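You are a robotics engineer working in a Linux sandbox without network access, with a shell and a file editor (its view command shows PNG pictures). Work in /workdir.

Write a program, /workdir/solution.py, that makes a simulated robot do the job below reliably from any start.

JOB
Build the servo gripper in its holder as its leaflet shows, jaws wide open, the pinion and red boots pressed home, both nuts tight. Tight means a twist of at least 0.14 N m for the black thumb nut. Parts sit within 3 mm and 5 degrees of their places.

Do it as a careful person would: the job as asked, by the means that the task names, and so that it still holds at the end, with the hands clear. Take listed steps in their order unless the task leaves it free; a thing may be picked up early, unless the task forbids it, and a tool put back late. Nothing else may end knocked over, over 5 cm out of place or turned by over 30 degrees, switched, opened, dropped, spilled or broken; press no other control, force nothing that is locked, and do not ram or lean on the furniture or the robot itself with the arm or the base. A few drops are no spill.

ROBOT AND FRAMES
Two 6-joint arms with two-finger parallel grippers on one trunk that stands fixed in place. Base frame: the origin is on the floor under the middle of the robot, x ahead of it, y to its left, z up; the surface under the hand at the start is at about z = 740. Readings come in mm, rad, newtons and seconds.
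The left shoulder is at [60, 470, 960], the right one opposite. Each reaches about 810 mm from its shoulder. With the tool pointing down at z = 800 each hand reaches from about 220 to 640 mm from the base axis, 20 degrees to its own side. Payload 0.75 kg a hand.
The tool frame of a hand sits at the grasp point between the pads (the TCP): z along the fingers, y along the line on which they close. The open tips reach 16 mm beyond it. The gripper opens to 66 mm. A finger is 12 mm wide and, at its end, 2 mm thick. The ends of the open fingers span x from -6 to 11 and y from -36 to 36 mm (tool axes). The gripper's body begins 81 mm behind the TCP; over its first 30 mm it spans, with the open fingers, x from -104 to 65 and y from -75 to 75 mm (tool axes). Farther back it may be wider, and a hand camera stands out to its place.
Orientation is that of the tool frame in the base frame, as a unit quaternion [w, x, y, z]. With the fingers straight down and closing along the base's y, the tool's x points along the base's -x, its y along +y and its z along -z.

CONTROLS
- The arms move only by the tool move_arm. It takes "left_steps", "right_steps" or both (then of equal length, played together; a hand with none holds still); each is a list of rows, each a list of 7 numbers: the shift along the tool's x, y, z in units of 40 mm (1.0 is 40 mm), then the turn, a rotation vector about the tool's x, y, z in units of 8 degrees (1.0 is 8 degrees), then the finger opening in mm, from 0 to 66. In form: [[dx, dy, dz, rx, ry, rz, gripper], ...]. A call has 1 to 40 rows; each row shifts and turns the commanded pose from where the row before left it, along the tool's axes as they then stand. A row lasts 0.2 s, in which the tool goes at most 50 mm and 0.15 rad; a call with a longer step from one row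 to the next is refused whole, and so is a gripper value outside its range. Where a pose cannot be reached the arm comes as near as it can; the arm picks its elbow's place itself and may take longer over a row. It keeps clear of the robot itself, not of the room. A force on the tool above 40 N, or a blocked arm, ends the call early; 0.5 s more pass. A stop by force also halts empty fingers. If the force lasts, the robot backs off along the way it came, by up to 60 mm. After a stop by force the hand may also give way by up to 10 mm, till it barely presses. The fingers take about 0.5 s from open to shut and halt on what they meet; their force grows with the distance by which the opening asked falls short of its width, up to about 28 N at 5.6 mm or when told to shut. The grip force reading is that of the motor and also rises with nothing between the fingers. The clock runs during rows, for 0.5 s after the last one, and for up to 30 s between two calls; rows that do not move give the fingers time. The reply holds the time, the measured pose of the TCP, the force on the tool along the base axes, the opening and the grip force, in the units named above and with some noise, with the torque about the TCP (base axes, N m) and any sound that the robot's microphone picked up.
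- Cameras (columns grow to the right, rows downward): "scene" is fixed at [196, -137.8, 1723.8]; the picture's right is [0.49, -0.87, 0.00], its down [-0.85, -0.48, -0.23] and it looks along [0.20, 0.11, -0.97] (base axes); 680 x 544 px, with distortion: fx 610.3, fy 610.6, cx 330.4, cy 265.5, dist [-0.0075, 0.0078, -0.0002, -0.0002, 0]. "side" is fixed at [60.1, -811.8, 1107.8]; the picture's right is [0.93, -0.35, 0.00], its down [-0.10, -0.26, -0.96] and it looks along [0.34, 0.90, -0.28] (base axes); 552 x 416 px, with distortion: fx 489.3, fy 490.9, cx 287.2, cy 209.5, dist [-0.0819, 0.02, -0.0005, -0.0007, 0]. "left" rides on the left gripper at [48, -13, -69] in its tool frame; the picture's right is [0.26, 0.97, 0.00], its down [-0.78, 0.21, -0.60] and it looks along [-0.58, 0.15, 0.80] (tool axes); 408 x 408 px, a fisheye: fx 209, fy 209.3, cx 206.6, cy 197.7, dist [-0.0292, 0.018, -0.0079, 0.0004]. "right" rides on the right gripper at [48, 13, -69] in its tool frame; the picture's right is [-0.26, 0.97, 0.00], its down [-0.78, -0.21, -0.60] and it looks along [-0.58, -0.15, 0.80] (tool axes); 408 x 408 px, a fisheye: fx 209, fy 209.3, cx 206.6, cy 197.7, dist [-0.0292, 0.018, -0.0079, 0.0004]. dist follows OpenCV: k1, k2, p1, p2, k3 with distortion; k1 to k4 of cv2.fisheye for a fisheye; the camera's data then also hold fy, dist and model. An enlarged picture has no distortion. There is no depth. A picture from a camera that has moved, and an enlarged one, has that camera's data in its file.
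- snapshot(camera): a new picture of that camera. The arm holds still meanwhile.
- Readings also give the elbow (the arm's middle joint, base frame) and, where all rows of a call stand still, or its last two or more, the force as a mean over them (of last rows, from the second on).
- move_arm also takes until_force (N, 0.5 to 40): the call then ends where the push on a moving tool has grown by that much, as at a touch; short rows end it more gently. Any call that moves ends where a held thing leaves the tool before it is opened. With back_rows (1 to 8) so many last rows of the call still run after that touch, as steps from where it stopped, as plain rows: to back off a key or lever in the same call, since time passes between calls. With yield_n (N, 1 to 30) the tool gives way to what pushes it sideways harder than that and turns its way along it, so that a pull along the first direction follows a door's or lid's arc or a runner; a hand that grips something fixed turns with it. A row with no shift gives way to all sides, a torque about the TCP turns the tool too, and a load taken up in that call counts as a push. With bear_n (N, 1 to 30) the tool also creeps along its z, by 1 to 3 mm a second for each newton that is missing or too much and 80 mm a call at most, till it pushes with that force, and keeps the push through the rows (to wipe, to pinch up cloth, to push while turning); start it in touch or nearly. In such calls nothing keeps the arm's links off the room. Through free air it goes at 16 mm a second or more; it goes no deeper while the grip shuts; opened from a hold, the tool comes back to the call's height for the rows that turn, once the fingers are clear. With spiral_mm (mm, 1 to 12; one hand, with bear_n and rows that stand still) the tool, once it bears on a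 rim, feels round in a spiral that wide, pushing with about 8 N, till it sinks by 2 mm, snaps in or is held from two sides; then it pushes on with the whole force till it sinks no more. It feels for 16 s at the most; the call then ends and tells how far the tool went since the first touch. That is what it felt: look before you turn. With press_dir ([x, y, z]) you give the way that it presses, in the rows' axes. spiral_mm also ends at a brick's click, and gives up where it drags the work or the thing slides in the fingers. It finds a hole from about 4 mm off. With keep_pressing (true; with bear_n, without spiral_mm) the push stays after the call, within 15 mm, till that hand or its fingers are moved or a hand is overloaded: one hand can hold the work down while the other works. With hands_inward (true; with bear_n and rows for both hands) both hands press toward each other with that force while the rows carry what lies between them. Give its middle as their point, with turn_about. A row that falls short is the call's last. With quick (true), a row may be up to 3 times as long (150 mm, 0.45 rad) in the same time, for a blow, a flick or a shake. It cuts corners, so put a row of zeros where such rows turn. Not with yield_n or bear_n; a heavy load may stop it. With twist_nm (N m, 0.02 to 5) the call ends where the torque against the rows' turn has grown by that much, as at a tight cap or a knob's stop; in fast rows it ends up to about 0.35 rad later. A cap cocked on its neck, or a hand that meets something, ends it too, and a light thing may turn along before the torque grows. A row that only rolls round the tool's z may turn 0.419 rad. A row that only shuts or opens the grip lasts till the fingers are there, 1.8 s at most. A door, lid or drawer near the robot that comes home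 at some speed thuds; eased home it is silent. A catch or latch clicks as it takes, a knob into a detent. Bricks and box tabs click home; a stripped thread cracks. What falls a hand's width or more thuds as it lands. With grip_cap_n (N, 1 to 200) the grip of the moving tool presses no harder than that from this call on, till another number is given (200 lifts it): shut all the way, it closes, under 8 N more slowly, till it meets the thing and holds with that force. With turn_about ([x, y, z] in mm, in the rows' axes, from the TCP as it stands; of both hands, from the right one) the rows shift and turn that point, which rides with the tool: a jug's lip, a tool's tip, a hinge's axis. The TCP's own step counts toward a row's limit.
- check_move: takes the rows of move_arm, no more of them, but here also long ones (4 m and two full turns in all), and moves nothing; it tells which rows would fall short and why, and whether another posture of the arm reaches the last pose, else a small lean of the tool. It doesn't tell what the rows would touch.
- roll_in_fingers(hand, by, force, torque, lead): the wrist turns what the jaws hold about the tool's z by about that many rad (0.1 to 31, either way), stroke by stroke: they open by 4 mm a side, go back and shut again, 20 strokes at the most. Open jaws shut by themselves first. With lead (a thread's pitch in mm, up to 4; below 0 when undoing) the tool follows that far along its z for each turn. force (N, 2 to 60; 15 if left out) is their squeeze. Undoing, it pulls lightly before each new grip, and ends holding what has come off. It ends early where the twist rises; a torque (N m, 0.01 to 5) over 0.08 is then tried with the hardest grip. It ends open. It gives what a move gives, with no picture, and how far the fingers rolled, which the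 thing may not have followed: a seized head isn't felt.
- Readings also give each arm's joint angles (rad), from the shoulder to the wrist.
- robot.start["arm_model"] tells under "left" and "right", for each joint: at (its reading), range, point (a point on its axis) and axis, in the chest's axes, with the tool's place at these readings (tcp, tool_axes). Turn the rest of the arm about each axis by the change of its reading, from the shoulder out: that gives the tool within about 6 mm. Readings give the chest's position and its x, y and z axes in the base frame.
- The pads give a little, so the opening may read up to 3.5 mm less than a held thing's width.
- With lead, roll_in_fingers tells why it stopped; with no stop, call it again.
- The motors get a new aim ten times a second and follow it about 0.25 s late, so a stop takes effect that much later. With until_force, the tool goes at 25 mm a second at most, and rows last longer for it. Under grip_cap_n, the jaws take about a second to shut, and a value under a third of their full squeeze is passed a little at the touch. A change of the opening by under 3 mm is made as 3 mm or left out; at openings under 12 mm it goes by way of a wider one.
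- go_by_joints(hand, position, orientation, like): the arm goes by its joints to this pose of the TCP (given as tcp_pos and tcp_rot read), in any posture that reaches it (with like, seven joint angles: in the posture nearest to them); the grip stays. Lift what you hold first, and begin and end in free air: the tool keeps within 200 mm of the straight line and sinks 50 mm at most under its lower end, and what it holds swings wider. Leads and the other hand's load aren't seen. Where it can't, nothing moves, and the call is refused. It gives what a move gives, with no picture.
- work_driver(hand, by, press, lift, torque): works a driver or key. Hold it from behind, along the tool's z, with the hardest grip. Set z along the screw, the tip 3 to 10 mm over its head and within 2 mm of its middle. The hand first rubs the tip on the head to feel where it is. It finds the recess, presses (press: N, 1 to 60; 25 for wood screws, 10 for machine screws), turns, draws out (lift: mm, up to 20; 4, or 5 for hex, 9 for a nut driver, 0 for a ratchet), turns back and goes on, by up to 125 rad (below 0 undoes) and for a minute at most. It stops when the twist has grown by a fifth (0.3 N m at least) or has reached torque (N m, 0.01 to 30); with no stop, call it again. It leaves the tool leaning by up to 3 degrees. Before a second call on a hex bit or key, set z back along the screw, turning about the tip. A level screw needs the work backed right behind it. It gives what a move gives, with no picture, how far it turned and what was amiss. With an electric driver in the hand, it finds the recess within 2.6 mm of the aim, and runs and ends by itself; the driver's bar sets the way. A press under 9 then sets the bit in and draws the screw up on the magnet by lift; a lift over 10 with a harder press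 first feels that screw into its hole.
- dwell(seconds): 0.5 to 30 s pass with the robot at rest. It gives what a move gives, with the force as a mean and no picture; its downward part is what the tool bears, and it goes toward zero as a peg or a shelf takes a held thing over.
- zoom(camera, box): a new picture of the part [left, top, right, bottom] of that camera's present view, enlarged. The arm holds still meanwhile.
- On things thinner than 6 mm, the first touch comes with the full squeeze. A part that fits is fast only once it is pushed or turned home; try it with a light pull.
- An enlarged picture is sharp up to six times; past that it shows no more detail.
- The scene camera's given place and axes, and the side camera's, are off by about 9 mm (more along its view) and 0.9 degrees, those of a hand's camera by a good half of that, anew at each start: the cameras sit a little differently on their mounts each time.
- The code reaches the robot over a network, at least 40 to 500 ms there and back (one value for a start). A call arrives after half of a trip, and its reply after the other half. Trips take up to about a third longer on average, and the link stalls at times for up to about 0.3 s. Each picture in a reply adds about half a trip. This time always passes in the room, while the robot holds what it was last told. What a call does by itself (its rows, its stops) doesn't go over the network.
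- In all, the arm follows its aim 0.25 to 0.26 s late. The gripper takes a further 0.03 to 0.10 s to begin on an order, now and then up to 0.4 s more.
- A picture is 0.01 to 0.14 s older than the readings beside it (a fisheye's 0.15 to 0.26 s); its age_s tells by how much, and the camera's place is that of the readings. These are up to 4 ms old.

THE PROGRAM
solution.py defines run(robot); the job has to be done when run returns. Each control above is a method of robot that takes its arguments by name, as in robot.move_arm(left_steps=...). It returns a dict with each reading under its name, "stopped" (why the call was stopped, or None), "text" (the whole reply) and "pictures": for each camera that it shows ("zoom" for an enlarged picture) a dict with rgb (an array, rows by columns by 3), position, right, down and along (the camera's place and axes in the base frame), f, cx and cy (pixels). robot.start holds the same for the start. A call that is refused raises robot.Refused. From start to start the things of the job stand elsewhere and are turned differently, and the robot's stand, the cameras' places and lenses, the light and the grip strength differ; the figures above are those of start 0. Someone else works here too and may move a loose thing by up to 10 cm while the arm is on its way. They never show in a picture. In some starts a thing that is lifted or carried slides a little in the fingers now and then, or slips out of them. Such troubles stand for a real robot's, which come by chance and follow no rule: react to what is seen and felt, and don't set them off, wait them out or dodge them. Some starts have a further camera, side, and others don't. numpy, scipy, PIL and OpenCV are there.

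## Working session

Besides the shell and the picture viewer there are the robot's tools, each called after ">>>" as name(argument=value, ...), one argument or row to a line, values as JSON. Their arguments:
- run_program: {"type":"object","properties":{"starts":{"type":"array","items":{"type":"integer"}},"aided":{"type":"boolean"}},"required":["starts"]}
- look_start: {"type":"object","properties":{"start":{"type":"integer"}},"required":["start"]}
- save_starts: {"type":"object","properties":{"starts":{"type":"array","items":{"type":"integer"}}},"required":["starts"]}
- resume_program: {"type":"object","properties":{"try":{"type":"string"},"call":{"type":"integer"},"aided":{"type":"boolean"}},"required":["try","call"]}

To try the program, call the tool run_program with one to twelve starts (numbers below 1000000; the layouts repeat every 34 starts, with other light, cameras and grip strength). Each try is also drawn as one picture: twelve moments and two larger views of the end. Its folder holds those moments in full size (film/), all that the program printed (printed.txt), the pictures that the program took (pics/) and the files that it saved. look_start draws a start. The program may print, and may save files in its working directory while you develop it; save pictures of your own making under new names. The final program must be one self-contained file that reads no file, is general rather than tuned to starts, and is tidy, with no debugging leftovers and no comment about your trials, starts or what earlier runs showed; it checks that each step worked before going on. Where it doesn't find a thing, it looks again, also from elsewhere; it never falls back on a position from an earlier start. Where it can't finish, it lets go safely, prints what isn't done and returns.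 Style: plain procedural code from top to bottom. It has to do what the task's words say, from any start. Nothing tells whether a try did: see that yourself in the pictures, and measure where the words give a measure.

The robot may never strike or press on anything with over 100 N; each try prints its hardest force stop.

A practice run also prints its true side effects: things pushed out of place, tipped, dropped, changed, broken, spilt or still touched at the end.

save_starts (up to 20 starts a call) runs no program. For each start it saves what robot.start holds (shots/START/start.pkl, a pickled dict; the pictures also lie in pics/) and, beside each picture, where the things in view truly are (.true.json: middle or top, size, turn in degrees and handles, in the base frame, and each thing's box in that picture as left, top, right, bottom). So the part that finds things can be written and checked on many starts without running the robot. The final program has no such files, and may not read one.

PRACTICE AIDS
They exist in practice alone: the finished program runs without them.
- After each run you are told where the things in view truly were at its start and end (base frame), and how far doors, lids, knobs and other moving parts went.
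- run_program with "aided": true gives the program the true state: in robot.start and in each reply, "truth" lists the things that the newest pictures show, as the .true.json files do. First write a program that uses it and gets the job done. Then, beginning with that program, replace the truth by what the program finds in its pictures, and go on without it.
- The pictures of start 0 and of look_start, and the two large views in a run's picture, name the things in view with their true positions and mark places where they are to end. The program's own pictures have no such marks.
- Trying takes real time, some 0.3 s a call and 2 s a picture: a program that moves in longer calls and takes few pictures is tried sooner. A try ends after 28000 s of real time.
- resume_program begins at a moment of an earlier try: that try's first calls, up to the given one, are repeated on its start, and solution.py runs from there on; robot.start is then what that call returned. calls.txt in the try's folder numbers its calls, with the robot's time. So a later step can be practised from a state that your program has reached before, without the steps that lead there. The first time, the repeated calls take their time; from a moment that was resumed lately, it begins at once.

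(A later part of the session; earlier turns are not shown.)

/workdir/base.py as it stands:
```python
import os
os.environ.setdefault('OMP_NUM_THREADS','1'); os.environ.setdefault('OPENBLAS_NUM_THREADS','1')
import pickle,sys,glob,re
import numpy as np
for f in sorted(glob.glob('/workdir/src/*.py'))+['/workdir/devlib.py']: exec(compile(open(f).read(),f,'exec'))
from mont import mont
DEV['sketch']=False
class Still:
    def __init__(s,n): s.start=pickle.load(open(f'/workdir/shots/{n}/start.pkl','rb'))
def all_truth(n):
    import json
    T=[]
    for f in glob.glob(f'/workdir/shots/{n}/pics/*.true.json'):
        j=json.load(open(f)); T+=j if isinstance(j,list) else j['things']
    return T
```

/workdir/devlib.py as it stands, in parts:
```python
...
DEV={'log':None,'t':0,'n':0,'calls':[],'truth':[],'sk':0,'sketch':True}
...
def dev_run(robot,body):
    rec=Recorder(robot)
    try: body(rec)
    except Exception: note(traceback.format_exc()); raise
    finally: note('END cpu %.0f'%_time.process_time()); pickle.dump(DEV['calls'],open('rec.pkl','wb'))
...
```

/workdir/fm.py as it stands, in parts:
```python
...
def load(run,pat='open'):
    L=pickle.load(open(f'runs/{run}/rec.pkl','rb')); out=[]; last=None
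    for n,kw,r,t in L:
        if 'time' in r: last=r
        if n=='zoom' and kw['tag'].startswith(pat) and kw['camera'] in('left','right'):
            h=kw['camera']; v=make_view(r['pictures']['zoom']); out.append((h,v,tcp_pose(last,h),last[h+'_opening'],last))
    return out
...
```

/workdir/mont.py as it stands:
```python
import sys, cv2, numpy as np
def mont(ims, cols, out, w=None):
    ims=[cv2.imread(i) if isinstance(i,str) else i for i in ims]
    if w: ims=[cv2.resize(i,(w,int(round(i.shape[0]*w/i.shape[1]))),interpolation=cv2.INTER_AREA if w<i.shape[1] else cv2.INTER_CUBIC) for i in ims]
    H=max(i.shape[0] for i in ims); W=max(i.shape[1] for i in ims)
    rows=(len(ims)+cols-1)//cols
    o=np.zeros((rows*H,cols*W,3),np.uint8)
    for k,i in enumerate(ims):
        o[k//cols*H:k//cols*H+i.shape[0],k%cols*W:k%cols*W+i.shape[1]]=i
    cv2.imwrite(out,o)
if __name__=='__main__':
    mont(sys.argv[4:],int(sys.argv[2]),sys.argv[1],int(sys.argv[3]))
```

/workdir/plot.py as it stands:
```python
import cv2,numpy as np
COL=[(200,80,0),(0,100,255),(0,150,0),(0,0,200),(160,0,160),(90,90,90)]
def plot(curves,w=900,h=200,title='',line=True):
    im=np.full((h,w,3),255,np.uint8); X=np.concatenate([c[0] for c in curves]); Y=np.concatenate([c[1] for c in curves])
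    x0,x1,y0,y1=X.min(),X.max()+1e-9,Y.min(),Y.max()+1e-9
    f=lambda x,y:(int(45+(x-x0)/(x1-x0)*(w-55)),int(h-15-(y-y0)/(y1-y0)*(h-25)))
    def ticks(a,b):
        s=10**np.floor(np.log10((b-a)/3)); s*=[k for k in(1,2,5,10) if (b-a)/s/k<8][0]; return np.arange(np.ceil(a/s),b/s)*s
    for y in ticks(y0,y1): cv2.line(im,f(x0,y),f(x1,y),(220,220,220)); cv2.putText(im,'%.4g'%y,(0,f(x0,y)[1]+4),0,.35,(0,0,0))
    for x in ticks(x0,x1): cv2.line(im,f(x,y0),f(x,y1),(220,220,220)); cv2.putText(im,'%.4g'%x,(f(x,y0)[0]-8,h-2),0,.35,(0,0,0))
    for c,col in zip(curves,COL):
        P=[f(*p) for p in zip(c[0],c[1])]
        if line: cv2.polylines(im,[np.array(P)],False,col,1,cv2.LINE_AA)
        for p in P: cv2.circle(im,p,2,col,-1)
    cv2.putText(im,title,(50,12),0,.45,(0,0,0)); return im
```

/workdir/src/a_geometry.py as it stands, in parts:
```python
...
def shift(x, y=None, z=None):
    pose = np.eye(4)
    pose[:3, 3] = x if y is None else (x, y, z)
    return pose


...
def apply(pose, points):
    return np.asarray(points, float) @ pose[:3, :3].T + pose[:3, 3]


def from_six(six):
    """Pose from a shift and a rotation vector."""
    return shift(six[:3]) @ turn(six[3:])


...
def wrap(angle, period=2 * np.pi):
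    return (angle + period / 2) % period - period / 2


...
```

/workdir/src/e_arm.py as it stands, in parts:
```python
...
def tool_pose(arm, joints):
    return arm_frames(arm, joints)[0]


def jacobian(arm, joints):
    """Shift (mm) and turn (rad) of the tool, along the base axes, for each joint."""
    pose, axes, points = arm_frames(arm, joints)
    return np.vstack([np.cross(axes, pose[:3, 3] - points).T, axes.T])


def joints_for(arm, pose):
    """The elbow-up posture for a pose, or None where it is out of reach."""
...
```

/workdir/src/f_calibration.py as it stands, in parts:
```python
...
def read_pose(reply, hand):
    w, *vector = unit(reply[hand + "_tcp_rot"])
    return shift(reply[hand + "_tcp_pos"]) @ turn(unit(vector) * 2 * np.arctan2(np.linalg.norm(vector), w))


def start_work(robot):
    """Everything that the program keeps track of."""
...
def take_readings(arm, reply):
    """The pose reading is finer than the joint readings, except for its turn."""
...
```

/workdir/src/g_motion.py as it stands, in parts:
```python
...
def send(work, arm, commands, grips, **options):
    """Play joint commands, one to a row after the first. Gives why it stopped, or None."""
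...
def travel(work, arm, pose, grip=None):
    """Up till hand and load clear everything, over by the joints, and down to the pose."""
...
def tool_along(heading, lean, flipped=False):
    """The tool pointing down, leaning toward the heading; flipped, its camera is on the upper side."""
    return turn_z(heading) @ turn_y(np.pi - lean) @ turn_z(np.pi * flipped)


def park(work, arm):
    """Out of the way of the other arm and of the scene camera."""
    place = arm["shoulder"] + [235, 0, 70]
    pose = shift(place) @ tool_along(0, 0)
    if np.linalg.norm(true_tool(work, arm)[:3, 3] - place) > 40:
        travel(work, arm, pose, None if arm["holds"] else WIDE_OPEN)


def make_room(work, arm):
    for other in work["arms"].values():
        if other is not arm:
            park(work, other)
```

```bash
cd /workdir; cut -c1-190 runs/009_start8/log.txt | head -110
```

```text
4 12 cal miss [0.4 -2.7 11. ] [0. 0. 0. 0. 0. 0.]
5 12 refine left found 0.72 n 183 surprise 3.2 [1.4 -5.4 1.5 0.3 0.1 -0.3]
6 12 refine left found 0.56 n 736 surprise 4.6 [-5.7 -4.4 -2. -2. 0.1 -2.5]
7 16 cal miss [0.6 -0.5 2. ] [0. 0. 0. 0. 0. 0.]
8 16 refine left found 0.55 n 663 surprise 0.9 [-0.8 0.4 -0.4 -0.2 0.1 0.1]
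9 21 cal miss [-0.2 0.5 -3. ] [0. 0. 0. 0. 0. 0.]
10 21 refine left found 0.62 n 665 surprise 0.9 [0.1 1.2 0.3 0.1 -0.1 0.2]
11 26 cal miss [0.5 0.4 0.4] [0. 0. 0. 0. 0. 0.]
12 26 refine left found 0.57 n 594 surprise 5.2 [1.3 -0.1 0.7 0. -0.2 -0. ]
13 30 cal miss [0.8 -0.5 1.9] [0. 0. 0. 0. 0. 0.]
14 30 refine left found 0.58 n 691 surprise 1.1 [0.1 -0.4 -0.1 0. -0.1 0. ]
15 36 cal miss [-1.8 -1.4 -0.8] [0. 0. 0. 0. 0. 0.]
16 36 refine left found 0.55 n 622 surprise 1.6 [0.1 -0.6 -0.3 -0. 0.1 0.1]
16 36 calibrated left 6 [488.54 44.84 738.42 -1.58] [0.99 0.17 0.06 -2.22 -1.86 3.67] [4.4 3.1 0.3 0. -0.1 0.2]
18 46 cal miss [-0.7 2.3 9.6] [0. 0. 0. 0. 0. 0.]
19 46 refine right found 0.69 n 185 surprise 0.8 [-2.7 0.1 4.6 0.1 0. -0.3]
20 46 refine right found 0.58 n 687 surprise 0.9 [-0.7 -2.2 2.2 0.3 0.1 -0.8]
21 50 cal miss [-0.4 1.5 3.2] [0. 0. 0. 0. 0. 0.]
22 50 refine right found 0.61 n 682 surprise 2.2 [0.2 -0.7 -0.8 0.1 -0.1 0. ]
23 55 cal miss [0.8 -0.7 0.7] [0. 0. 0. 0. 0. 0.]
24 55 refine right found 0.65 n 774 surprise 5.1 [-1.6 -1.2 0.8 -0.4 0. 0.2]
25 60 cal miss [-0.7 1.9 -2.3] [0. 0. 0. 0. 0. 0.]
26 60 refine right found 0.54 n 611 surprise 0.3 [0.2 -0.1 -0. 0. -0.1 0. ]
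27 64 cal miss [0.1 -0.1 5.2] [0. 0. 0. 0. 0. 0.]
28 64 refine right found 0.61 n 652 surprise 0.9 [-0.1 0.2 0.1 0. 0.1 0.1]
29 69 cal miss [1.9 -0.1 -0.6] [0. 0. 0. 0. 0. 0.]
30 69 refine right found 0.60 n 536 surprise 2.3 [-0.7 0.4 0.5 -0. 0.2 0.1]
30 69 calibrated right 6 [487.3 43.26 738.53 -1.58] [-0.56 0.02 0.34 0.5 -0.14 -1.29] [-0.3 1.4 -5.1 0.2 0.2 0.3]
30 69 CHECKPOINT calibrated cpu 2
30 69 plan servo seat 1.2 direct 1.3 best 1.3 left at [0. 0. 32.] z [0. 0.42 -0.91] x [-0. 0.91 0.42] None
33 82 part servo left found 0.76 n 196 [2.1 -0.9 -1. -0.2 -0.2 0.1]
34 82 part servo left found 0.76 n 196 [0.1 0.1 -1.2 -0. -0.2 0. ]
35 85 above [-1.1 0.9 -1.8]
36 89 TEXT stopped in row 11 (left hand): the force on the tool changed by as much as was asked; the commanded pose now lies on the row's line, as far along as the tool got
36 89 plan servo seat 1.2 direct 1.3 best 1.3 left at [0. 0. 32.] z [0. 0.42 -0.91] x [-0. 0.91 0.42] None
38 91 part servo left found 0.78 n 194 [-0. -0.1 -1.1 -0. -0.2 -0. ]
39 93 above [0.7 0.3 0.9]
40 97 TEXT stopped in row 10 (left hand): the force on the tool changed by as much as was asked; the commanded pose now lies on the row's line, as far along as the tool got
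40 97 plan servo seat 1.2 direct 1.3 best 1.3 left at [0. 0. 32.] z [0. 0.42 -0.91] x [-0. 0.91 0.42] None
42 100 part servo left found 0.77 n 196 [5.3 -2.4 -1.1 -0.1 -0.2 -0.7]
43 100 part servo left found 0.75 n 196 [-0. -0.1 -1.2 -0. -0.1 0. ]
44 103 above [0.4 -1. 1.6]
45 106 TEXT stopped in row 10 (left hand): the force on the tool changed by as much as was asked; the commanded pose now lies on the row's line, as far along as the tool got
45 106 plan servo seat 1.2 direct 1.4 best 1.4 left at [0. 0. 32.] z [0. 0.42 -0.91] x [-0. 0.91 0.42] None
47 108 part servo left found 0.76 n 196 [-0.4 -0.7 -1.1 -0. -0.2 0.2]
48 111 above [0. 0.6 -0. ]
49 114 TEXT stopped in row 10 (left hand): the force on the tool changed by as much as was asked; the commanded pose now lies on the row's line, as far along as the tool got
49 114 plan servo seat 1.2 direct 1.4 best 1.4 left at [0. 0. 32.] z [0. 0.42 -0.91] x [-0. 0.91 0.42] None
51 117 part servo left found 0.79 n 194 [0.1 -0.4 -1. -0. -0.2 -0.2]
52 120 above [-0.5 0.6 0.6]
53 123 settle [0.7 1.4 0.3] [0.2 -0. 0.1] [-2. -2. 2. -4. 2. 2.]
54 124 settle [0.2 0.9 0.1] [0.2 -0. 0.2] [-2. 0. 0. 1. 2. 1.]
55 126 settle [1.5 0.3 0.1] [0. -0.3 0.4] [-2. -0. 1. -1. -5. 3.]
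56 128 settle [0.1 0.7 -0.1] [0.1 -0. 0.1] [-1. 0. 1. 0. 1. 1.]
57 128 part servo left found 0.69 n 174 [-0.7 0.9 -1. -0. 0.1 -0.2]
58 130 gripped 38.8 40 [([376.0, 3.0, 761.0], 151.0, 0, [740.0, 783.0])]
58 130 slip [-1.4 1.5 -0.3 -0. -0.2 -0.1]
60 132 in hand found 0.80 n 97 [-0.9 -0.6 0.8 -0.5 0.4 -0.3]
63 144 in hand found 0.74 n 98 [-0.3 -0. 0.3 -0.3 0.2 -0.2]
64 144 refine left found 0.54 n 298 surprise 0.8 [0.3 -0.1 -0.1 -0. -0. -0.1]
65 148 over [0.9 0.5 31.9 -0. -0.1 0. ]
66 148 in hand found 0.70 n 99 [-0.1 -0. 0.1 -0.2 0.1 -0.1]
67 148 refine left found 0.51 n 296 surprise 0.4 [-0. -0. 0. -0. 0. -0.1]
68 151 settle [1.3 -0.2 0.9] [0. -0.2 0.1] [-0. 2. -6. -3. 3. 1.]
69 152 settle [-0.6 2. -1.4] [0.5 0.2 -0.1] [-0. -0. 6. -3. 1. -1.]
70 154 settle [1.1 -0.5 -0.7] [-0.1 -0.2 -0.2] [-2. -1. 2. 1. -7. -3.]
71 155 settle [1.3 1.8 -0.7] [0.3 -0.3 0.3] [-2. -1. 2. -5. 1. 5.]
72 157 settle left [0.7 1.4 -0.9]
72 157 settled [1.4 -0.7 29.4 -0.2 -0.3 -0.1]
73 157 CHECKPOINT over servo cpu 5
74 159 TEXT stopped in row 2 (left hand): the force on the tool changed by as much as was asked; the commanded pose now lies on the row's line, as far along as the tool got
74 159 lowered stopped in row 2 (left hand): the force on the tool changed by as much as was asked; the commanded pose now lies on the row's line, as far along as the tool got [1.6 -1. 28.6 
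75 161 TEXT stopped in row 2 (left hand): the force on the tool changed by as much as was asked; the commanded pose now lies on the row's line, as far along as the tool got
75 161 lowered stopped in row 2 (left hand): the force on the tool changed by as much as was asked; the commanded pose now lies on the row's line, as far along as the tool got [-0.9 -1.3 27.
76 162 TEXT stopped in row 2 (left hand): the force on the tool changed by as much as was asked; the commanded pose now lies on the row's line, as far along as the tool got
76 162 lowered stopped in row 2 (left hand): the force on the tool changed by as much as was asked; the commanded pose now lies on the row's line, as far along as the tool got [-1.4 -1.7 26.
77 183 TEXT the left tool went since the first touch: [0.6, 1.6, 0.0]
77 183 spiralled [-1.7 1.2 -1.4 0.6 -1.2 -1.2] [9.8 -18.6 4.2]
80 187 drawn off [-1. 1.6 7.7]
83 190 truth [([485.0, 37.0, 772.0], -91.0, 4, [749.0, 795.0])]
83 190 CHECKPOINT done servo cpu 5
83 190 plan plate seat 0.8 direct 0.9 best 0.9 left at [15. 0. 9.] z [-0.26 0. -0.97] x [-0.97 0. 0.26] None
85 194 part plate left found 0.23 n 1001 [8.6 -12.3 0. -0. -0. -5.3]
85 194 plan plate seat 0.8 direct 0.9 best 0.9 left at [15. 0. 9.] z [-0.26 0. -0.97] x [-0.97 0. 0.26] None
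86 198 TEXT stops so far: 1, the hardest at 46 N / stopped in row 10 (left hand): the force on the tool passed its limit at 46 N (the readings are from after the stop); the commanded pose is
87 198 part plate left found 0.41 n 1155 [9.2 -13.5 0.1 0. 0. 5.5]
88 198 part plate left found 0.43 n 1154 [0.2 0.1 0.1 0. 0.1 0. ]
89 203 TEXT stops so far: 2, the hardest at 46 N / stopped in row 9 (left hand): the force on the tool passed its limit at 40 N (the readings are from after the stop); the commanded pose is 
89 203 above [-28.1 -40. -17.5]
90 204 TEXT stops so far: 2, the hardest at 46 N / stopped in row 2 (left hand): the force on the tool changed by as much as was asked; the commanded pose now lies on the row's line, as far 
90 204 plan plate seat 0.8 direct 0.9 best 0.9 left at [15. 0. 9.] z [-0.26 0. -0.97] x [-0.97 0. 0.26] None
91 207 TEXT stops so far: 2, the hardest at 46 N
92 207 part plate left found 0.13 n 630 [3.9 0.9 0. 0. 0. -9.8]
92 207 plan plate seat 0.8 direct 0.9 best 0.9 left at [15. 0. 9.] z [-0.26 0. -0.97] x [-0.97 0. 0.26] None
92 207 Traceback (most recent call last):
 File "/workdir/devlib.py", line 52, in dev_run
 try: body(rec)
 ~~~~^^^^^
 File "solution.py", line 14, in body
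 arm=fetch(work,part,seat)
 File "/workdir/src/k_steps.py", line 61, in fetch
 elif pick_up(work, arm, part, grasp):
 ~~~~~~~^^^^^^^^^^^^^^^^^^^^^^^^
 File "/workdir/src/j_handling.py", line 103, in pick_up
 travel(work, arm, lifted(pose, LOOK_HEIGHT), WIDE_OPEN)
 ~~~~~~^^^^^^^^^^^^^^^^^^^^^^^^^^^^^^^^^^^^^^^^^^^^^^^^^
 File "/workdir/src/g_motion.py", line 160, in travel
 return follow(work, arm, np.vstack(legs), grip)
 File "/workdir/src/g_motion.py", line 46, in follow
 return send(work, arm, commands, [arm["grip"] if grip is None else grip] * len(commands), **options)
```

View /workdir/runs/009_start8/film.png

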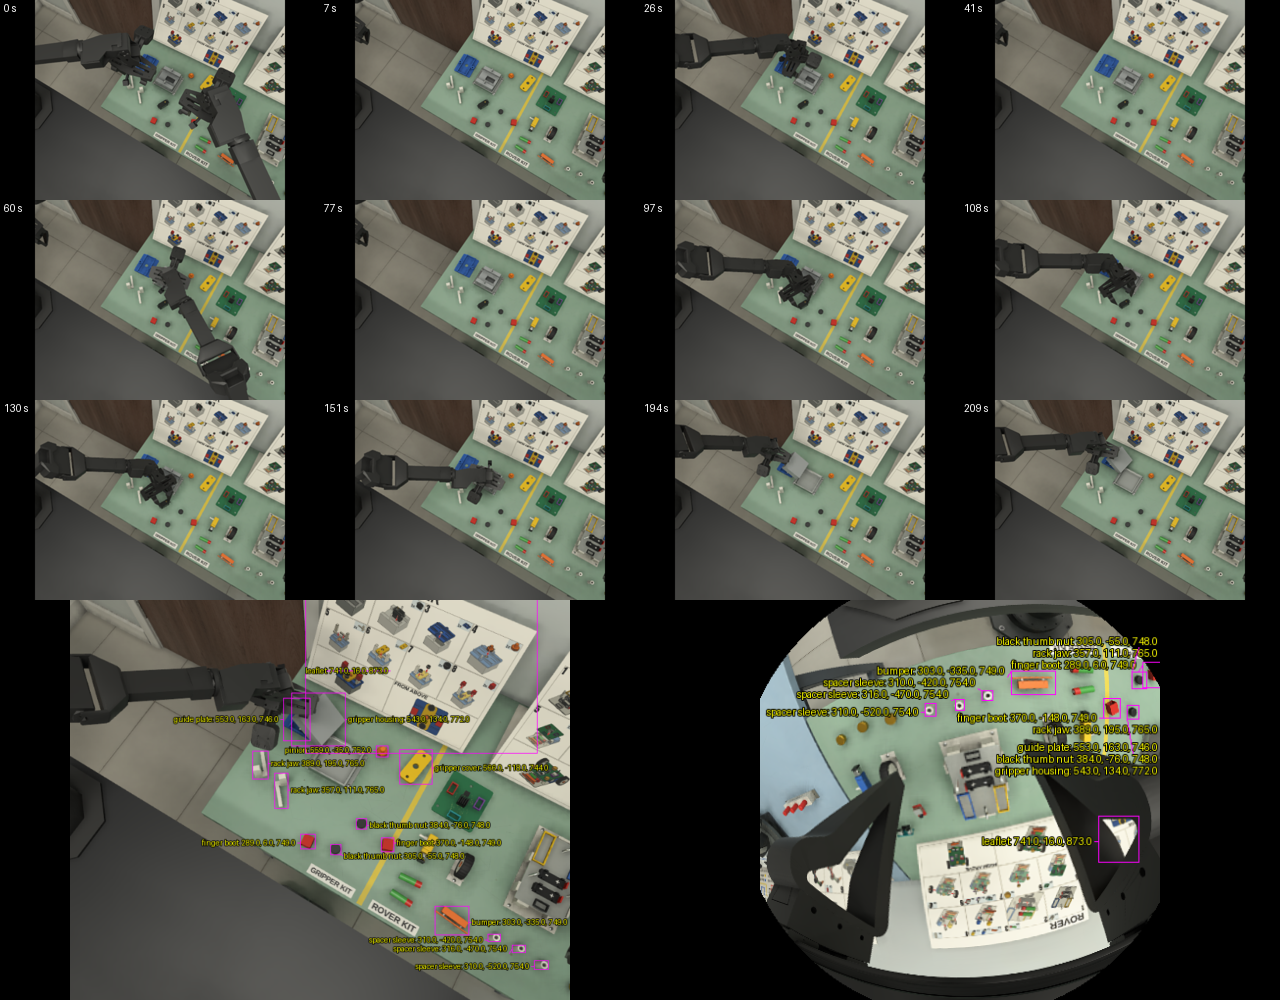

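```bash
cd /workdir; ls runs/009_start8/dbg | tr '\n' ' '; python3 mont.py v/a.png 4 400 runs/009_start8/dbg/{0033,0057,0060,0066,0067,0073,0078,0082}*; cut -c1-150 runs/009_start2/log.txt | sed -n '28,70p'
```

```text
0005_001_refine.jpg 0006_002_refine.jpg 0008_003_refine.jpg 0010_004_refine.jpg 0012_005_refine.jpg 0014_006_refine.jpg 0016_007_refine.jpg 0019_008_refine.jpg 0020_009_refine.jpg 0022_010_refine.jpg 0024_011_refine.jpg 0026_012_refine.jpg 0028_013_refine.jpg 0030_014_refine.jpg 0033_015_part.jpg 0034_016_part.jpg 0038_017_part.jpg 0042_018_part.jpg 0043_019_part.jpg 0047_020_part.jpg 0051_021_part.jpg 0057_022_part.jpg 0060_023_in_hand.jpg 0063_024_in_hand.jpg 0064_025_refine.jpg 0066_026_in_hand.jpg 0067_027_refine.jpg 0073_028_peek_over.jpg 0078_029_peek_lowered.jpg 0082_030_peek_let_go.jpg 0085_031_part.jpg 0087_032_part.jpg 0088_033_part.jpg 0092_034_part.jpg 30 67 calibrated right 6 [486.23 -7.01 738.51 -1.57] [-0.23 0.03 0.09 0.27 0.07 1.44] [7. -0.7 -2.7 -0.3 0.1 0. ]
30 67 CHECKPOINT calibrated cpu 2
30 67 plan servo seat 1.5 direct 1.8 best 1.8 right at [0. 0. 32.] z [0. 0.5 -0.87] x [-0. 0.87 0.5 ] None
32 71 part servo right found 0.77 n 210 [1.2 -2.2 -1.2 -0.1 0.1 -0.1]
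33 71 part servo right found 0.74 n 209 [-0.1 0. -1.2 -0. 0.1 0. ]
34 74 above [0.1 0.3 2.4]
35 77 TEXT stopped in row 9 (right hand): the force on the tool changed by as much as was asked; the commanded pose now lies on the row's line, as far
35 77 plan servo seat 1.5 direct 1.8 best 1.8 right at [0. 0. 32.] z [0. 0.5 -0.87] x [-0. 0.87 0.5 ] None
37 79 part servo right found 0.77 n 210 [0.4 0.2 -1.2 -0.1 0.1 0.1]
38 81 above [0.6 -1.1 1.1]
39 85 TEXT stopped in row 10 (right hand): the force on the tool changed by as much as was asked; the commanded pose now lies on the row's line, as fa
39 85 plan servo seat 1.5 direct 1.8 best 1.8 right at [0. 0. 32.] z [0. 0.5 -0.87] x [-0. 0.87 0.5 ] None
41 87 part servo right found 0.77 n 198 [-3.5 -7.5 -1.2 -0.1 0.1 0.7]
42 87 part servo right found 0.76 n 198 [-0. -0. -1.3 0.1 0.1 0.1]
43 90 above [0.3 0.5 4.8]
44 93 TEXT stopped in row 10 (right hand): the force on the tool changed by as much as was asked; the commanded pose now lies on the row's line, as fa
44 93 plan servo seat 1.5 direct 1.7 best 1.7 right at [0. 0. 32.] z [0. 0.5 -0.87] x [-0. 0.87 0.5 ] None
46 96 part servo right found 0.74 n 207 [-2.4 -4.3 -1.3 -0. 0.1 1.3]
47 96 part servo right found 0.75 n 206 [0. 0. -1.5 0.2 0. 0. ]
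48 99 above [0.6 -0.8 4.6]
49 102 TEXT stopped in row 10 (right hand): the force on the tool changed by as much as was asked; the commanded pose now lies on the row's line, as f
49 102 plan servo seat 1.5 direct 1.7 best 1.7 right at [0. 0. 32.] z [0. 0.5 -0.87] x [-0. 0.87 0.5 ] None
51 104 part servo right found 0.75 n 209 [-1.5 -3.7 -1.4 -0.1 0.1 0.3]
52 104 part servo right found 0.73 n 209 [-0.1 0.1 -1.5 0. 0.1 0. ]
53 107 above [2. 0.2 0.8]
54 108 TEXT stopped in row 2 (right hand): the force on the tool changed by as much as was asked; the commanded pose now lies on the row's line, as fa
54 108 END cpu 4
```

View /workdir/v/a.png

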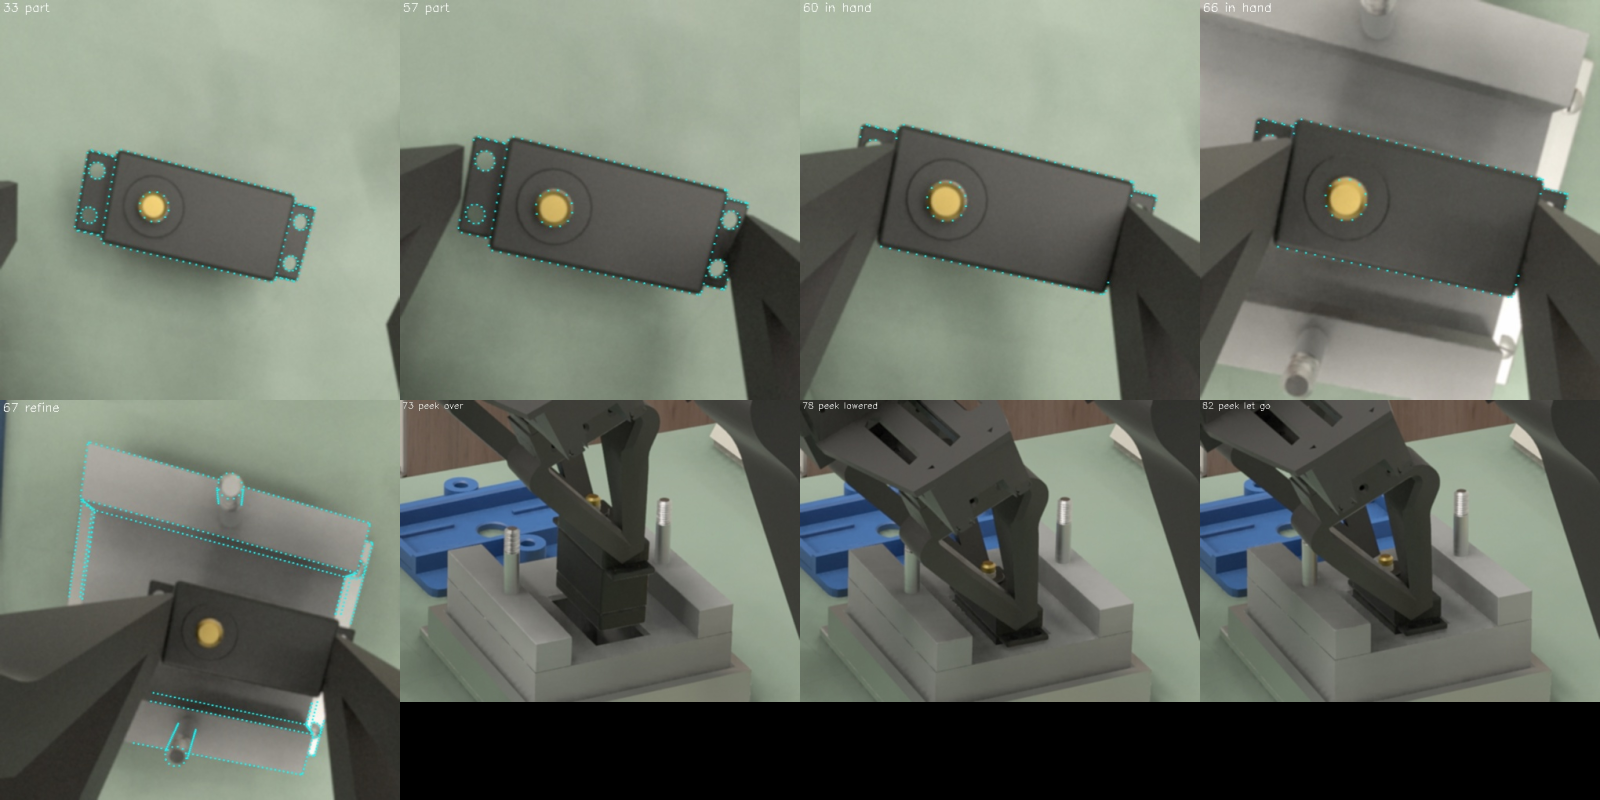

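```bash
cd /workdir; cat > rec.py <<'E'
from base import *
run,h,a,b=sys.argv[1],sys.argv[2],int(sys.argv[3]),int(sys.argv[4])
C=pickle.load(open(f'runs/{run}/rec.pkl','rb'))
for i in range(a,min(b+1,len(C))):
    n,kw,r=C[i]
    if 'time' not in r: continue
    rows=np.array(kw.get(h+'_steps',[[0]*7]))
    T=read_pose(r,h)
    print(i,n[:4],'%.1f'%r['time'],len(rows),'g%.1f'%rows[-1,6],{k:v for k,v in kw.items() if 'steps' not in k and k!='press_dir'} or '',apply(T,TIP).round(1),'F',np.array(r[h+'_wrist_force']).round(),'T',np.array(r[h+'_torque']),'op',r[h+'_opening'],r[h+'_grasp_force'],(r['stopped'] or '')[:18])
E
python3 rec.py 009_start8 left 33 90
```

```text
35 move 84.8 3 g52.0  [373.7   8.6 811.9] F [-5.  4. -0.] T [-0.07 -0.16  0.08] op 52.0 0.0 
36 move 88.6 11 g52.0 {'until_force': 7} [373.2   8.3 775. ] F [ 2. -1.  2.] T [ 0.13  0.16 -0.14] op 52.0 0.0 stopped in row 11 
37 move 91.1 7 g66.0  [372.1   9.6 817.9] F [-0.  0. -0.] T [-0.06  0.04  0.03] op 66.0 0.1 
39 move 93.2 3 g52.0  [371.9   9.  809.1] F [-3.  3. -0.] T [-0.14 -0.19  0.12] op 52.0 0.0 
40 move 97.0 10 g52.0 {'until_force': 7} [372.    8.7 775. ] F [ 1. -0. -0.] T [ 0.1   0.23 -0.11] op 52.0 0.1 stopped in row 10 
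41 move 99.6 7 g66.0  [371.4  10.1 819.3] F [-2.  2. -0.] T [ 0.13  0.04 -0.04] op 66.0 0.0 
44 move 102.6 4 g52.0  [377.5   8.  808.5] F [-7.  7. -1.] T [-0.14 -0.09  0.16] op 52.0 0.1 
45 move 105.9 10 g52.0 {'until_force': 7} [378.1   6.6 775. ] F [-2.  2.  1.] T [ 0.03 -0.19  0.03] op 52.0 0.0 stopped in row 10 
46 move 108.4 7 g66.0  [376.2   7.9 817.3] F [-3.  2. -1.] T [ 0.   -0.14  0.09] op 66.0 0.0 
48 move 110.8 3 g52.0  [377.5   5.8 810.2] F [ 5. -6. -0.] T [ 0.05  0.2  -0.04] op 52.0 0.1 
49 move 114.3 10 g52.0 {'until_force': 7} [377.5   5.3 775.1] F [ 3. -3.  0.] T [ 0.11 -0.03 -0.1 ] op 52.0 0.1 stopped in row 10 
50 move 116.9 7 g66.0  [377.9   7.3 819.5] F [-0. -0.  1.] T [ 0.11  0.   -0.05] op 66.0 0.0 
52 move 119.5 4 g52.0  [378.    5.4 809.5] F [ 1. -2. -0.] T [ 0.06 -0.04 -0.05] op 52.0 0.0 
53 move 122.9 10 g52.0 {'until_force': 7} [377.2   4.3 774.9] F [ 5. -5.  0.] T [ 0.17  0.18 -0.11] op 52.0 0.1 
54 move 124.4 3 g52.0  [377.8   4.9 775. ] F [ 2. -1.  1.] T [ 0.07  0.21 -0.12] op 52.0 0.3 
55 move 125.9 3 g52.0  [376.5   5.4 775.2] F [-9.  8.  0.] T [-0.15 -0.17  0.18] op 52.0 0.0 
56 move 127.5 3 g52.0  [377.8   5.  775.3] F [-3.  2.  1.] T [ 0.05 -0.09  0.01] op 52.0 0.0 
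58 move 129.8 2 g0.0  [377.8   4.7 775.5] F [0. 1. 2.] T [-0.11  0.1  -0.02] op 38.8 33.1 
59 move 132.3 8 g0.0  [377.5   4.8 794.9] F [ 8. -8. -4.] T [ 0.03  0.09 -0.02] op 38.8 33.3 
61 move 141.8 40 g0.0  [479.9  43.7 863.1] F [-7.  9.  1.] T [0.12 0.2  0.12] op 38.8 33.0 
62 move 144.3 8 g0.0  [489.6  44.8 824. ] F [-8. 11. -1.] T [-0.2  -0.11 -0.09] op 38.8 33.1 
65 move 147.9 7 g0.0  [490.1  42.8 809.5] F [ 5. -5. -1.] T [-0.06  0.05 -0.02] op 38.8 33.3 
68 move 150.9 4 g0.0  [488.5  43.8 805.3] F [-1.  2.  0.] T [0.11 0.16 0.05] op 38.8 33.4 
69 move 152.4 3 g0.0  [490.3  41.9 807.5] F [-1.  1. -0.] T [-0.18 -0.02 -0.02] op 38.8 33.0 
70 move 153.9 3 g0.0  [488.6  43.9 806.9] F [-9. 11.  0.] T [-0.24 -0.07 -0.05] op 38.8 32.5 
71 move 155.4 3 g0.0  [488.6  41.8 806.9] F [-3.  3.  0.] T [0.25 0.07 0.07] op 38.8 32.4 
72 move 157.0 3 g0.0  [489.2  42.2 807.1] F [ 2. -4.  1.] T [0.09 0.19 0.08] op 38.8 32.9 
74 move 159.1 20 g0.0 {'until_force': 4} [488.9  42.2 806.3] F [ 0.  0. -1.] T [-0.15 -0.18 -0.08] op 38.8 33.1 stopped in row 2 (
75 move 160.7 19 g0.0 {'until_force': 4} [488.4  44.4 804.9] F [-1.  3. -0.] T [-0.2  -0.08 -0.08] op 38.8 32.7 stopped in row 2 (
76 move 162.3 19 g0.0 {'until_force': 4} [488.1  44.8 804.4] F [ 2. -2. -1.] T [-0.24 -0.01 -0.05] op 38.8 33.0 stopped in row 2 (
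77 move 182.6 3 g0.0 {'bear_n': 6, 'spiral_mm': 3} [491.2  46.5 776.4] F [ 10. -19.   4.] T [0.12 0.   0.02] op 38.8 33.2 
79 move 184.8 1 g46.3  [491.   48.7 775.6] F [  7. -14.   5.] T [-0.18 -0.04 -0.1 ] op 46.7 0.1 
80 move 187.1 7 g46.3  [492.6  47.5 775.8] F [-7. -1. 26.] T [0.8  0.15 0.37] op 47.4 1.4 
81 move 189.6 8 g46.3  [490.4  52.7 780.2] F [-6.  1.  5.] T [-0.38 -0.15 -0.09] op 48.1 4.1 
84 move 194.4 13 g66.0  [511.8 226.  769.5] F [-8. 13. 17.] T [-1.55  0.11 -0.33] op 64.4 0.1 
86 move 198.4 10 g66.0  [497.7 208.5 800.4] F [-1.  1. -0.] T [-0.09 -0.17 -0.04] op 61.6 0.1 stopped in row 10 
89 move 202.7 9 g61.2  [521.4 207.6 798.8] F [ 2. -1.  0.] T [-0.05 -0.04 -0.03] op 61.6 0.0 stopped in row 9 (
90 move 204.4 18 g61.2 {'until_force': 7} [521.6 207.7 798.5] F [-1.  1. -0.] T [-0.18 -0.22 -0.08] op 61.2 0.0 stopped in row 2 (
```

```bash
cd /workdir; cat > t9.py <<'E'
from base import *
from plot import *
R=[]
for run in sys.argv[1:]:
  C=pickle.load(open(f'runs/{run}/rec.pkl','rb'))
  class S: start=dict(C[0][2],pictures={k:dict(p,rgb=np.zeros((4,4,3))) for k,p in C[0][2]['pictures'].items()})
  w=start_work(S)
  for h in HANDS:
    arm=w['arms'][h]; cmd=tool_pose(arm,arm['joints'])
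    for i,(n,kw,r) in enumerate(C[1:],1):
        if n!='move_arm' or h+'_steps' not in kw: continue
        if r['stopped'] or 'bear_n' in kw: break
        for row in kw[h+'_steps']: cmd=cmd@from_six(np.array(row[:6])*[40,40,40,8*DEG,8*DEG,8*DEG])
        take_readings(arm,r); q=arm['joints']; J=jacobian(arm,q)
        tau=J[:3].T@arm['force']/1000+J[3:].T@arm['torque']
        s=wrap(joints_for(arm,cmd)-q)*1000
        print(run,h,i,'slack',s.round(1),'tau',tau.round(2)); R.append(np.r_[s,tau])
R=np.array(R)
for j in range(6):
    A=np.c_[R[:,6+j],np.ones(len(R))]; c=np.linalg.lstsq(A,R[:,j],rcond=None)[0]; print(j,c,'res',np.std(A@c-R[:,j]).round(2),'std',np.std(R[:,j]).round(2))
E
python3 t9.py 009_start8 009_start2 009_start14 | cut -c1-140 | sed -n '1,26p;54,70p'
```

```text
009_start8 left 1 slack [ 14.    7.3  -8.2 -17.5   5.6  13.9] tau [ 0.06 -0.25 -1.02 -0.   -0.3   0.03]
009_start8 left 4 slack [ 0.8 -7.5  0.7 -2.6  1.3 -2. ] tau [-0.43  0.57  0.75 -0.25  0.39 -0.06]
009_start8 left 7 slack [-0.2 -9.9 -1.4 -0.8  2.1 -0.2] tau [ 0.28  0.11 -1.6  -0.14 -1.11 -0.02]
009_start8 left 9 slack [ 0.2 -4.2 -2.6  1.6  5.1 -1.9] tau [ 0.46  0.46 -0.46 -0.06 -0.37 -0.04]
009_start8 left 11 slack [-1.7 -7.1  2.2 -0.5 -2.9 -2.1] tau [ 0.21 -0.62 -1.71  0.1  -0.99 -0.01]
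009_start8 left 13 slack [-1.7 -7.2 -4.6 -2.2  3.1 -1.4] tau [-0.17  0.64  0.17  0.   -0.16  0.06]
009_start8 left 15 slack [ 2.8 -7.  -2.  -7.8  0.2  6.5] tau [-0.63  1.36  0.54 -0.07 -0.17  0.06]
009_start8 left 17 slack [ 14.2   7.6  -6.8 -17.    3.2  18. ] tau [-0.12 -0.15  0.14 -0.08  0.26 -0.03]
009_start8 left 32 slack [ 1.4 -5.1 -2.2  4.  -2.9  3.1] tau [ 0.33  1.47  1.94 -0.24  0.87  0.04]
009_start8 left 35 slack [ 2.9 -3.5 -0.4 -0.4 -2.2 -3.2] tau [ 0.82  0.69  1.68 -0.15  0.98 -0.01]
009_start8 right 2 slack [  6.5   4.6  -6.8 -12.9   5.6  11.9] tau [ 0.21 -0.12  0.47  0.12  0.18 -0.  ]
009_start8 right 18 slack [ -2.1 -13.8  15.6   0.1  -8.7  -2.1] tau [ 0.32 -0.26 -0.64  0.04 -0.51 -0.02]
009_start8 right 21 slack [  0.2 -17.8  13.7   0.2  -9.4  -2.2] tau [ 0.36  1.62  2.14 -0.08  1.34  0.02]
009_start8 right 23 slack [ -1.6 -14.5   4.6   1.3  -2.1  -4.1] tau [ 0.29  1.16 -0.31  0.04 -0.53 -0.01]
009_start8 right 25 slack [  0.4 -12.2   9.3   0.  -12.9  -0.7] tau [-0.29  2.25  3.47  0.21  2.22  0.07]
009_start8 right 27 slack [ -0.8 -17.9   1.9   4.5  -1.   -4.7] tau [ 0.55 -0.55 -2.21 -0.03 -1.72  0.03]
009_start8 right 29 slack [ -2.4 -13.3  -2.6   3.   -2.9  -3.4] tau [0.01 2.09 1.62 0.2  0.49 0.08]
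009_start8 right 31 slack [  9.9   1.7  -4.  -14.   -1.1  15.3] tau [ 0.03 -0.12  0.63  0.09  0.68 -0.03]
009_start2 left 1 slack [  2.8  -3.9  -2.3 -15.3   8.9   7.6] tau [ 0.26 -0.04  0.01  0.06 -0.23 -0.05]
009_start2 left 4 slack [  0.6 -11.1  11.9   0.   -5.7  -0.7] tau [ 0.68 -0.26 -0.82  0.2  -0.73  0.01]
009_start2 left 7 slack [ -1.2 -13.1  -0.7   1.8  -0.9  -0.8] tau [ 0.31  0.83 -0.33  0.11 -0.73  0.03]
009_start2 left 9 slack [ -0.5 -13.4   4.4   9.8  -2.3  -9. ] tau [ 0.92  0.7  -1.83 -0.04 -1.08  0.07]
009_start2 left 11 slack [ -1.2  -8.1  10.6   2.4 -10.9  -3.7] tau [ 0.09  1.92  3.1  -0.15  2.   -0.03]
009_start2 left 13 slack [  1.6 -11.5  -2.2  -1.    0.4  -0.9] tau [ 0.54  1.54  1.26 -0.09  0.44 -0.04]
009_start2 left 15 slack [ -0.1 -11.9  -2.1   0.4  -1.4  -2.3] tau [ 0.8   1.21  1.8  -0.03  0.73 -0.06]
009_start2 left 17 slack [  6.5   7.2 -14.2 -19.2   7.4   8.3] tau [-0.01  0.06  1.52 -0.02  0.98  0.02]
0 [-1.27  1.73] res 4.31 std 4.33
1 [-3.83 -6.35] res 6.52 std 7.28
2 [0.13 1.95] res 7.81 std 7.81
3 [-6.44 -1.65] res 8.33 std 8.38
4 [-1.45 -1.53] res 5.51 std 5.66
5 [-38.69   1.06] res 6.96 std 7.15
```

```bash
cd /workdir; cat plot.py | head -30; cat > solution.py <<'E'
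import sys; sys.path.insert(0,'/workdir')
from base import *
def run(robot): dev_run(robot,body)
def body(robot):
    work=start_work(robot); work['estimate'][:4]=[485,0,740,0]
    for a in work['arms'].values(): park(work,a)
    rng=np.random.default_rng(1); out={}
    for h,lean,xy in(('right',25,(470,-40)),('left',35,(540,40))):
        arm=work['arms'][h]; make_room(work,arm)
        p=shift(*xy,870); p=p@tool_along(np.arctan2(*(p[:3,3]-arm['shoulder'])[1::-1])+.3,lean*DEG)
        travel(work,arm,p); c=[arm['joints'].copy()]; L=[]
        def go(rows):
            send(work,arm,[c[0]]+rows,[66]*len(rows)); c[0]=rows[-1]; L.append((np.array(rows),arm['joints'].copy(),DEV['t'],arm['force'],arm['torque']))
        c0=c[0].copy(); inc=np.array([1,2.5,2,1,1.2,1])/1000
        for s,n in((1,10),(-1,20),(1,20),(-1,10)):
            for k in range(n): go([c[0]+s*inc])
        for k in range(50):
            d=rng.choice([-1,1],6)*(FRICTION_BAND+rng.uniform(-.001,.005,6))*(rng.random(6)<.8)
            q=c0+(arm['joints']-L[0][1])*.7
            go([q+d]*[2,4][k%2]+[q])
        out[h]=(c0,L)
    pickle.dump(out,open('sysid.pkl','wb'))
E
```

```text
import cv2,numpy as np
COL=[(200,80,0),(0,100,255),(0,150,0),(0,0,200),(160,0,160),(90,90,90)]
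def plot(curves,w=900,h=200,title='',line=True):
    im=np.full((h,w,3),255,np.uint8); X=np.concatenate([c[0] for c in curves]); Y=np.concatenate([c[1] for c in curves])
    x0,x1,y0,y1=X.min(),X.max()+1e-9,Y.min(),Y.max()+1e-9
    f=lambda x,y:(int(45+(x-x0)/(x1-x0)*(w-55)),int(h-15-(y-y0)/(y1-y0)*(h-25)))
    def ticks(a,b):
        s=10**np.floor(np.log10((b-a)/3)); s*=[k for k in(1,2,5,10) if (b-a)/s/k<8][0]; return np.arange(np.ceil(a/s),b/s)*s
    for y in ticks(y0,y1): cv2.line(im,f(x0,y),f(x1,y),(220,220,220)); cv2.putText(im,'%.4g'%y,(0,f(x0,y)[1]+4),0,.35,(0,0,0))
    for x in ticks(x0,x1): cv2.line(im,f(x,y0),f(x,y1),(220,220,220)); cv2.putText(im,'%.4g'%x,(f(x,y0)[0]-8,h-2),0,.35,(0,0,0))
    for c,col in zip(curves,COL):
        P=[f(*p) for p in zip(c[0],c[1])]
        if line: cv2.polylines(im,[np.array(P)],False,col,1,cv2.LINE_AA)
        for p in P: cv2.circle(im,p,2,col,-1)
    cv2.putText(im,title,(50,12),0,.45,(0,0,0)); return im
```

>>> run_program(
  starts=[2,8],
)

```text
start 2: the program ran to its end; ended at 312 s after 225 calls; force stops 0; side effects: none; picture: runs/010_start2/film.png
truly, at the start (base frame, mm): gripper servo middle [377.0, -57.0, 761.0], turned -120.0 degrees; guide plate middle [494.0, 130.0, 746.0], turned -96.0 degrees; gripper cover middle [440.0, -165.0, 744.0], turned -132.0 degrees; rack jaw middle [359.0, 136.0, 765.0], turned 73.0 degrees; rack jaw middle [289.0, 196.0, 765.0], turned -169.0 degrees; pinion middle [356.0, -218.0, 752.0], turned -147.0 degrees; finger boot middle [287.0, 3.0, 749.0], turned 113.0 degrees; black thumb nut middle [521.0, -109.0, 748.0], turned -80.0 degrees; finger boot middle [399.0, 72.0, 749.0], turned -171.0 degrees; black thumb nut middle [312.0, 57.0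, 748.0], turned -32.0 degrees; battery middle [328.0, -275.0, 747.0], turned -86.0 degrees; gripper housing middle [485.0, -5.0, 778.0], turned -90.0 degrees; battery middle [286.0, -275.0, 747.0], turned -93.0 degrees; yellow gear motor middle [405.0, -275.0, 751.0], turned -90.0 degrees; rover wheel middle [406.0, -355.0, 771.0], turned 0.0 degrees; bumper middle [303.0, -385.0, 749.0], turned -96.0 degrees
truly, at the end (base frame, mm): gripper servo middle [377.0, -57.0, 761.0], turned -120.0 degrees; guide plate middle [494.0, 130.0, 746.0], turned -96.0 degrees; gripper cover middle [440.0, -165.0, 744.0], turned -132.0 degrees; rack jaw middle [359.0, 136.0, 765.0], turned 73.0 degrees; rack jaw middle [289.0, 196.0, 765.0], turned -169.0 degrees; pinion middle [356.0, -218.0, 752.0], turned -147.0 degrees; finger boot middle [287.0, 3.0, 749.0], turned 113.0 degrees; black thumb nut middle [521.0, -109.0, 748.0], turned -80.0 degrees; finger boot middle [399.0, 72.0, 749.0], turned -171.0 degrees; black thumb nut middle [312.0, 57.0, 748.0], turned -32.0 degrees; gripper housing middle [485.0, -5.0, 778.0], turned -90.0 degrees; leaflet middle [727.0, -66.0, 873.0], turned -87.0 degrees; spacer sleeve middle [310.0, -470.0, 754.0], turned 90.0 degrees; spacer sleeve middle [316.0, -520.0, 754.0], turned 90.0 degrees; bumper middle [303.0, -385.0, 749.0], turned -96.0 degrees; spacer sleeve middle [310.0, -570.0, 754.0], turned 90.0 degrees

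start 8: the program ran to its end; ended at 327 s after 225 calls; force stops 0; side effects: none; picture: runs/010_start8/film.png
truly, at the start (base frame, mm): gripper servo middle [370.0, 6.0, 761.0], turned 152.0 degrees; guide plate middle [502.0, 174.0, 746.0], turned -177.0 degrees; gripper cover middle [566.0, -118.0, 744.0], turned -99.0 degrees; rack jaw middle [389.0, 195.0, 765.0], turned -139.0 degrees; rack jaw middle [357.0, 111.0, 765.0], turned 41.0 degrees; pinion middle [559.0, -35.0, 752.0], turned -14.0 degrees; finger boot middle [289.0, 6.0, 749.0], turned -174.0 degrees; black thumb nut middle [384.0, -76.0, 748.0], turned 70.0 degrees; finger boot middle [370.0, -148.0, 749.0], turned -160.0 degrees; black thumb nut middle [305.0, -55.0, 748.0], turned -122.0 degrees; battery middle [328.0, -225.0, 747.0], turned -86.0 degrees; battery middle [286.0, -225.0, 747.0], turned -93.0 degrees; gripper housing middle [485.0, 45.0, 778.0], turned -90.0 degrees; yellow gear motor middle [405.0, -225.0, 751.0], turned -90.0 degrees; rover wheel middle [406.0, -305.0, 771.0], turned 0.0 degrees; bumper middle [303.0, -335.0, 749.0], turned -96.0 degrees
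truly, at the end (base frame, mm): gripper servo middle [370.0, 6.0, 761.0], turned 152.0 degrees; guide plate middle [502.0, 174.0, 746.0], turned -177.0 degrees; gripper cover middle [566.0, -118.0, 744.0], turned -99.0 degrees; rack jaw middle [389.0, 195.0, 765.0], turned -139.0 degrees; rack jaw middle [357.0, 111.0, 765.0], turned 41.0 degrees; pinion middle [559.0, -35.0, 752.0], turned -14.0 degrees; finger boot middle [289.0, 6.0, 749.0], turned -174.0 degrees; black thumb nut middle [384.0, -76.0, 748.0], turned 70.0 degrees; finger boot middle [370.0, -148.0, 749.0], turned -160.0 degrees; black thumb nut middle [305.0, -55.0, 748.0], turned -122.0 degrees; gripper housing middle [485.0, 45.0, 778.0], turned -90.0 degrees; leaflet middle [741.0, 16.0, 873.0], turned -89.0 degrees; spacer sleeve middle [316.0, -470.0, 754.0], turned 90.0 degrees; spacer sleeve middle [310.0, -420.0, 754.0], turned 90.0 degrees; spacer sleeve middle [310.0, -520.0, 754.0], turned 90.0 degrees; controller deck middle [546.0, -246.0, 750.0], turned -93.0 degrees
```

```bash
cd /workdir; cat > t10.py <<'E'
from base import *
from plot import *
rows=[]
for run in('010_start2','010_start8'):
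  out=pickle.load(open(f'runs/{run}/sysid.pkl','rb'))
  for h,(c0,L) in out.items():
    c=np.array([l[0][-1]-c0 for l in L[:60]])*1000; q=np.array([l[1]-c0 for l in L[:60]])*1000
    rows.append(np.hstack([plot([(c[:,j],q[:,j])],260,200,f'{run[4:]} {h} j{j}') for j in range(6)]))
cv2.imwrite('v/a.png',np.vstack(rows))
E
python3 t10.py
```

```text
(no output)
```

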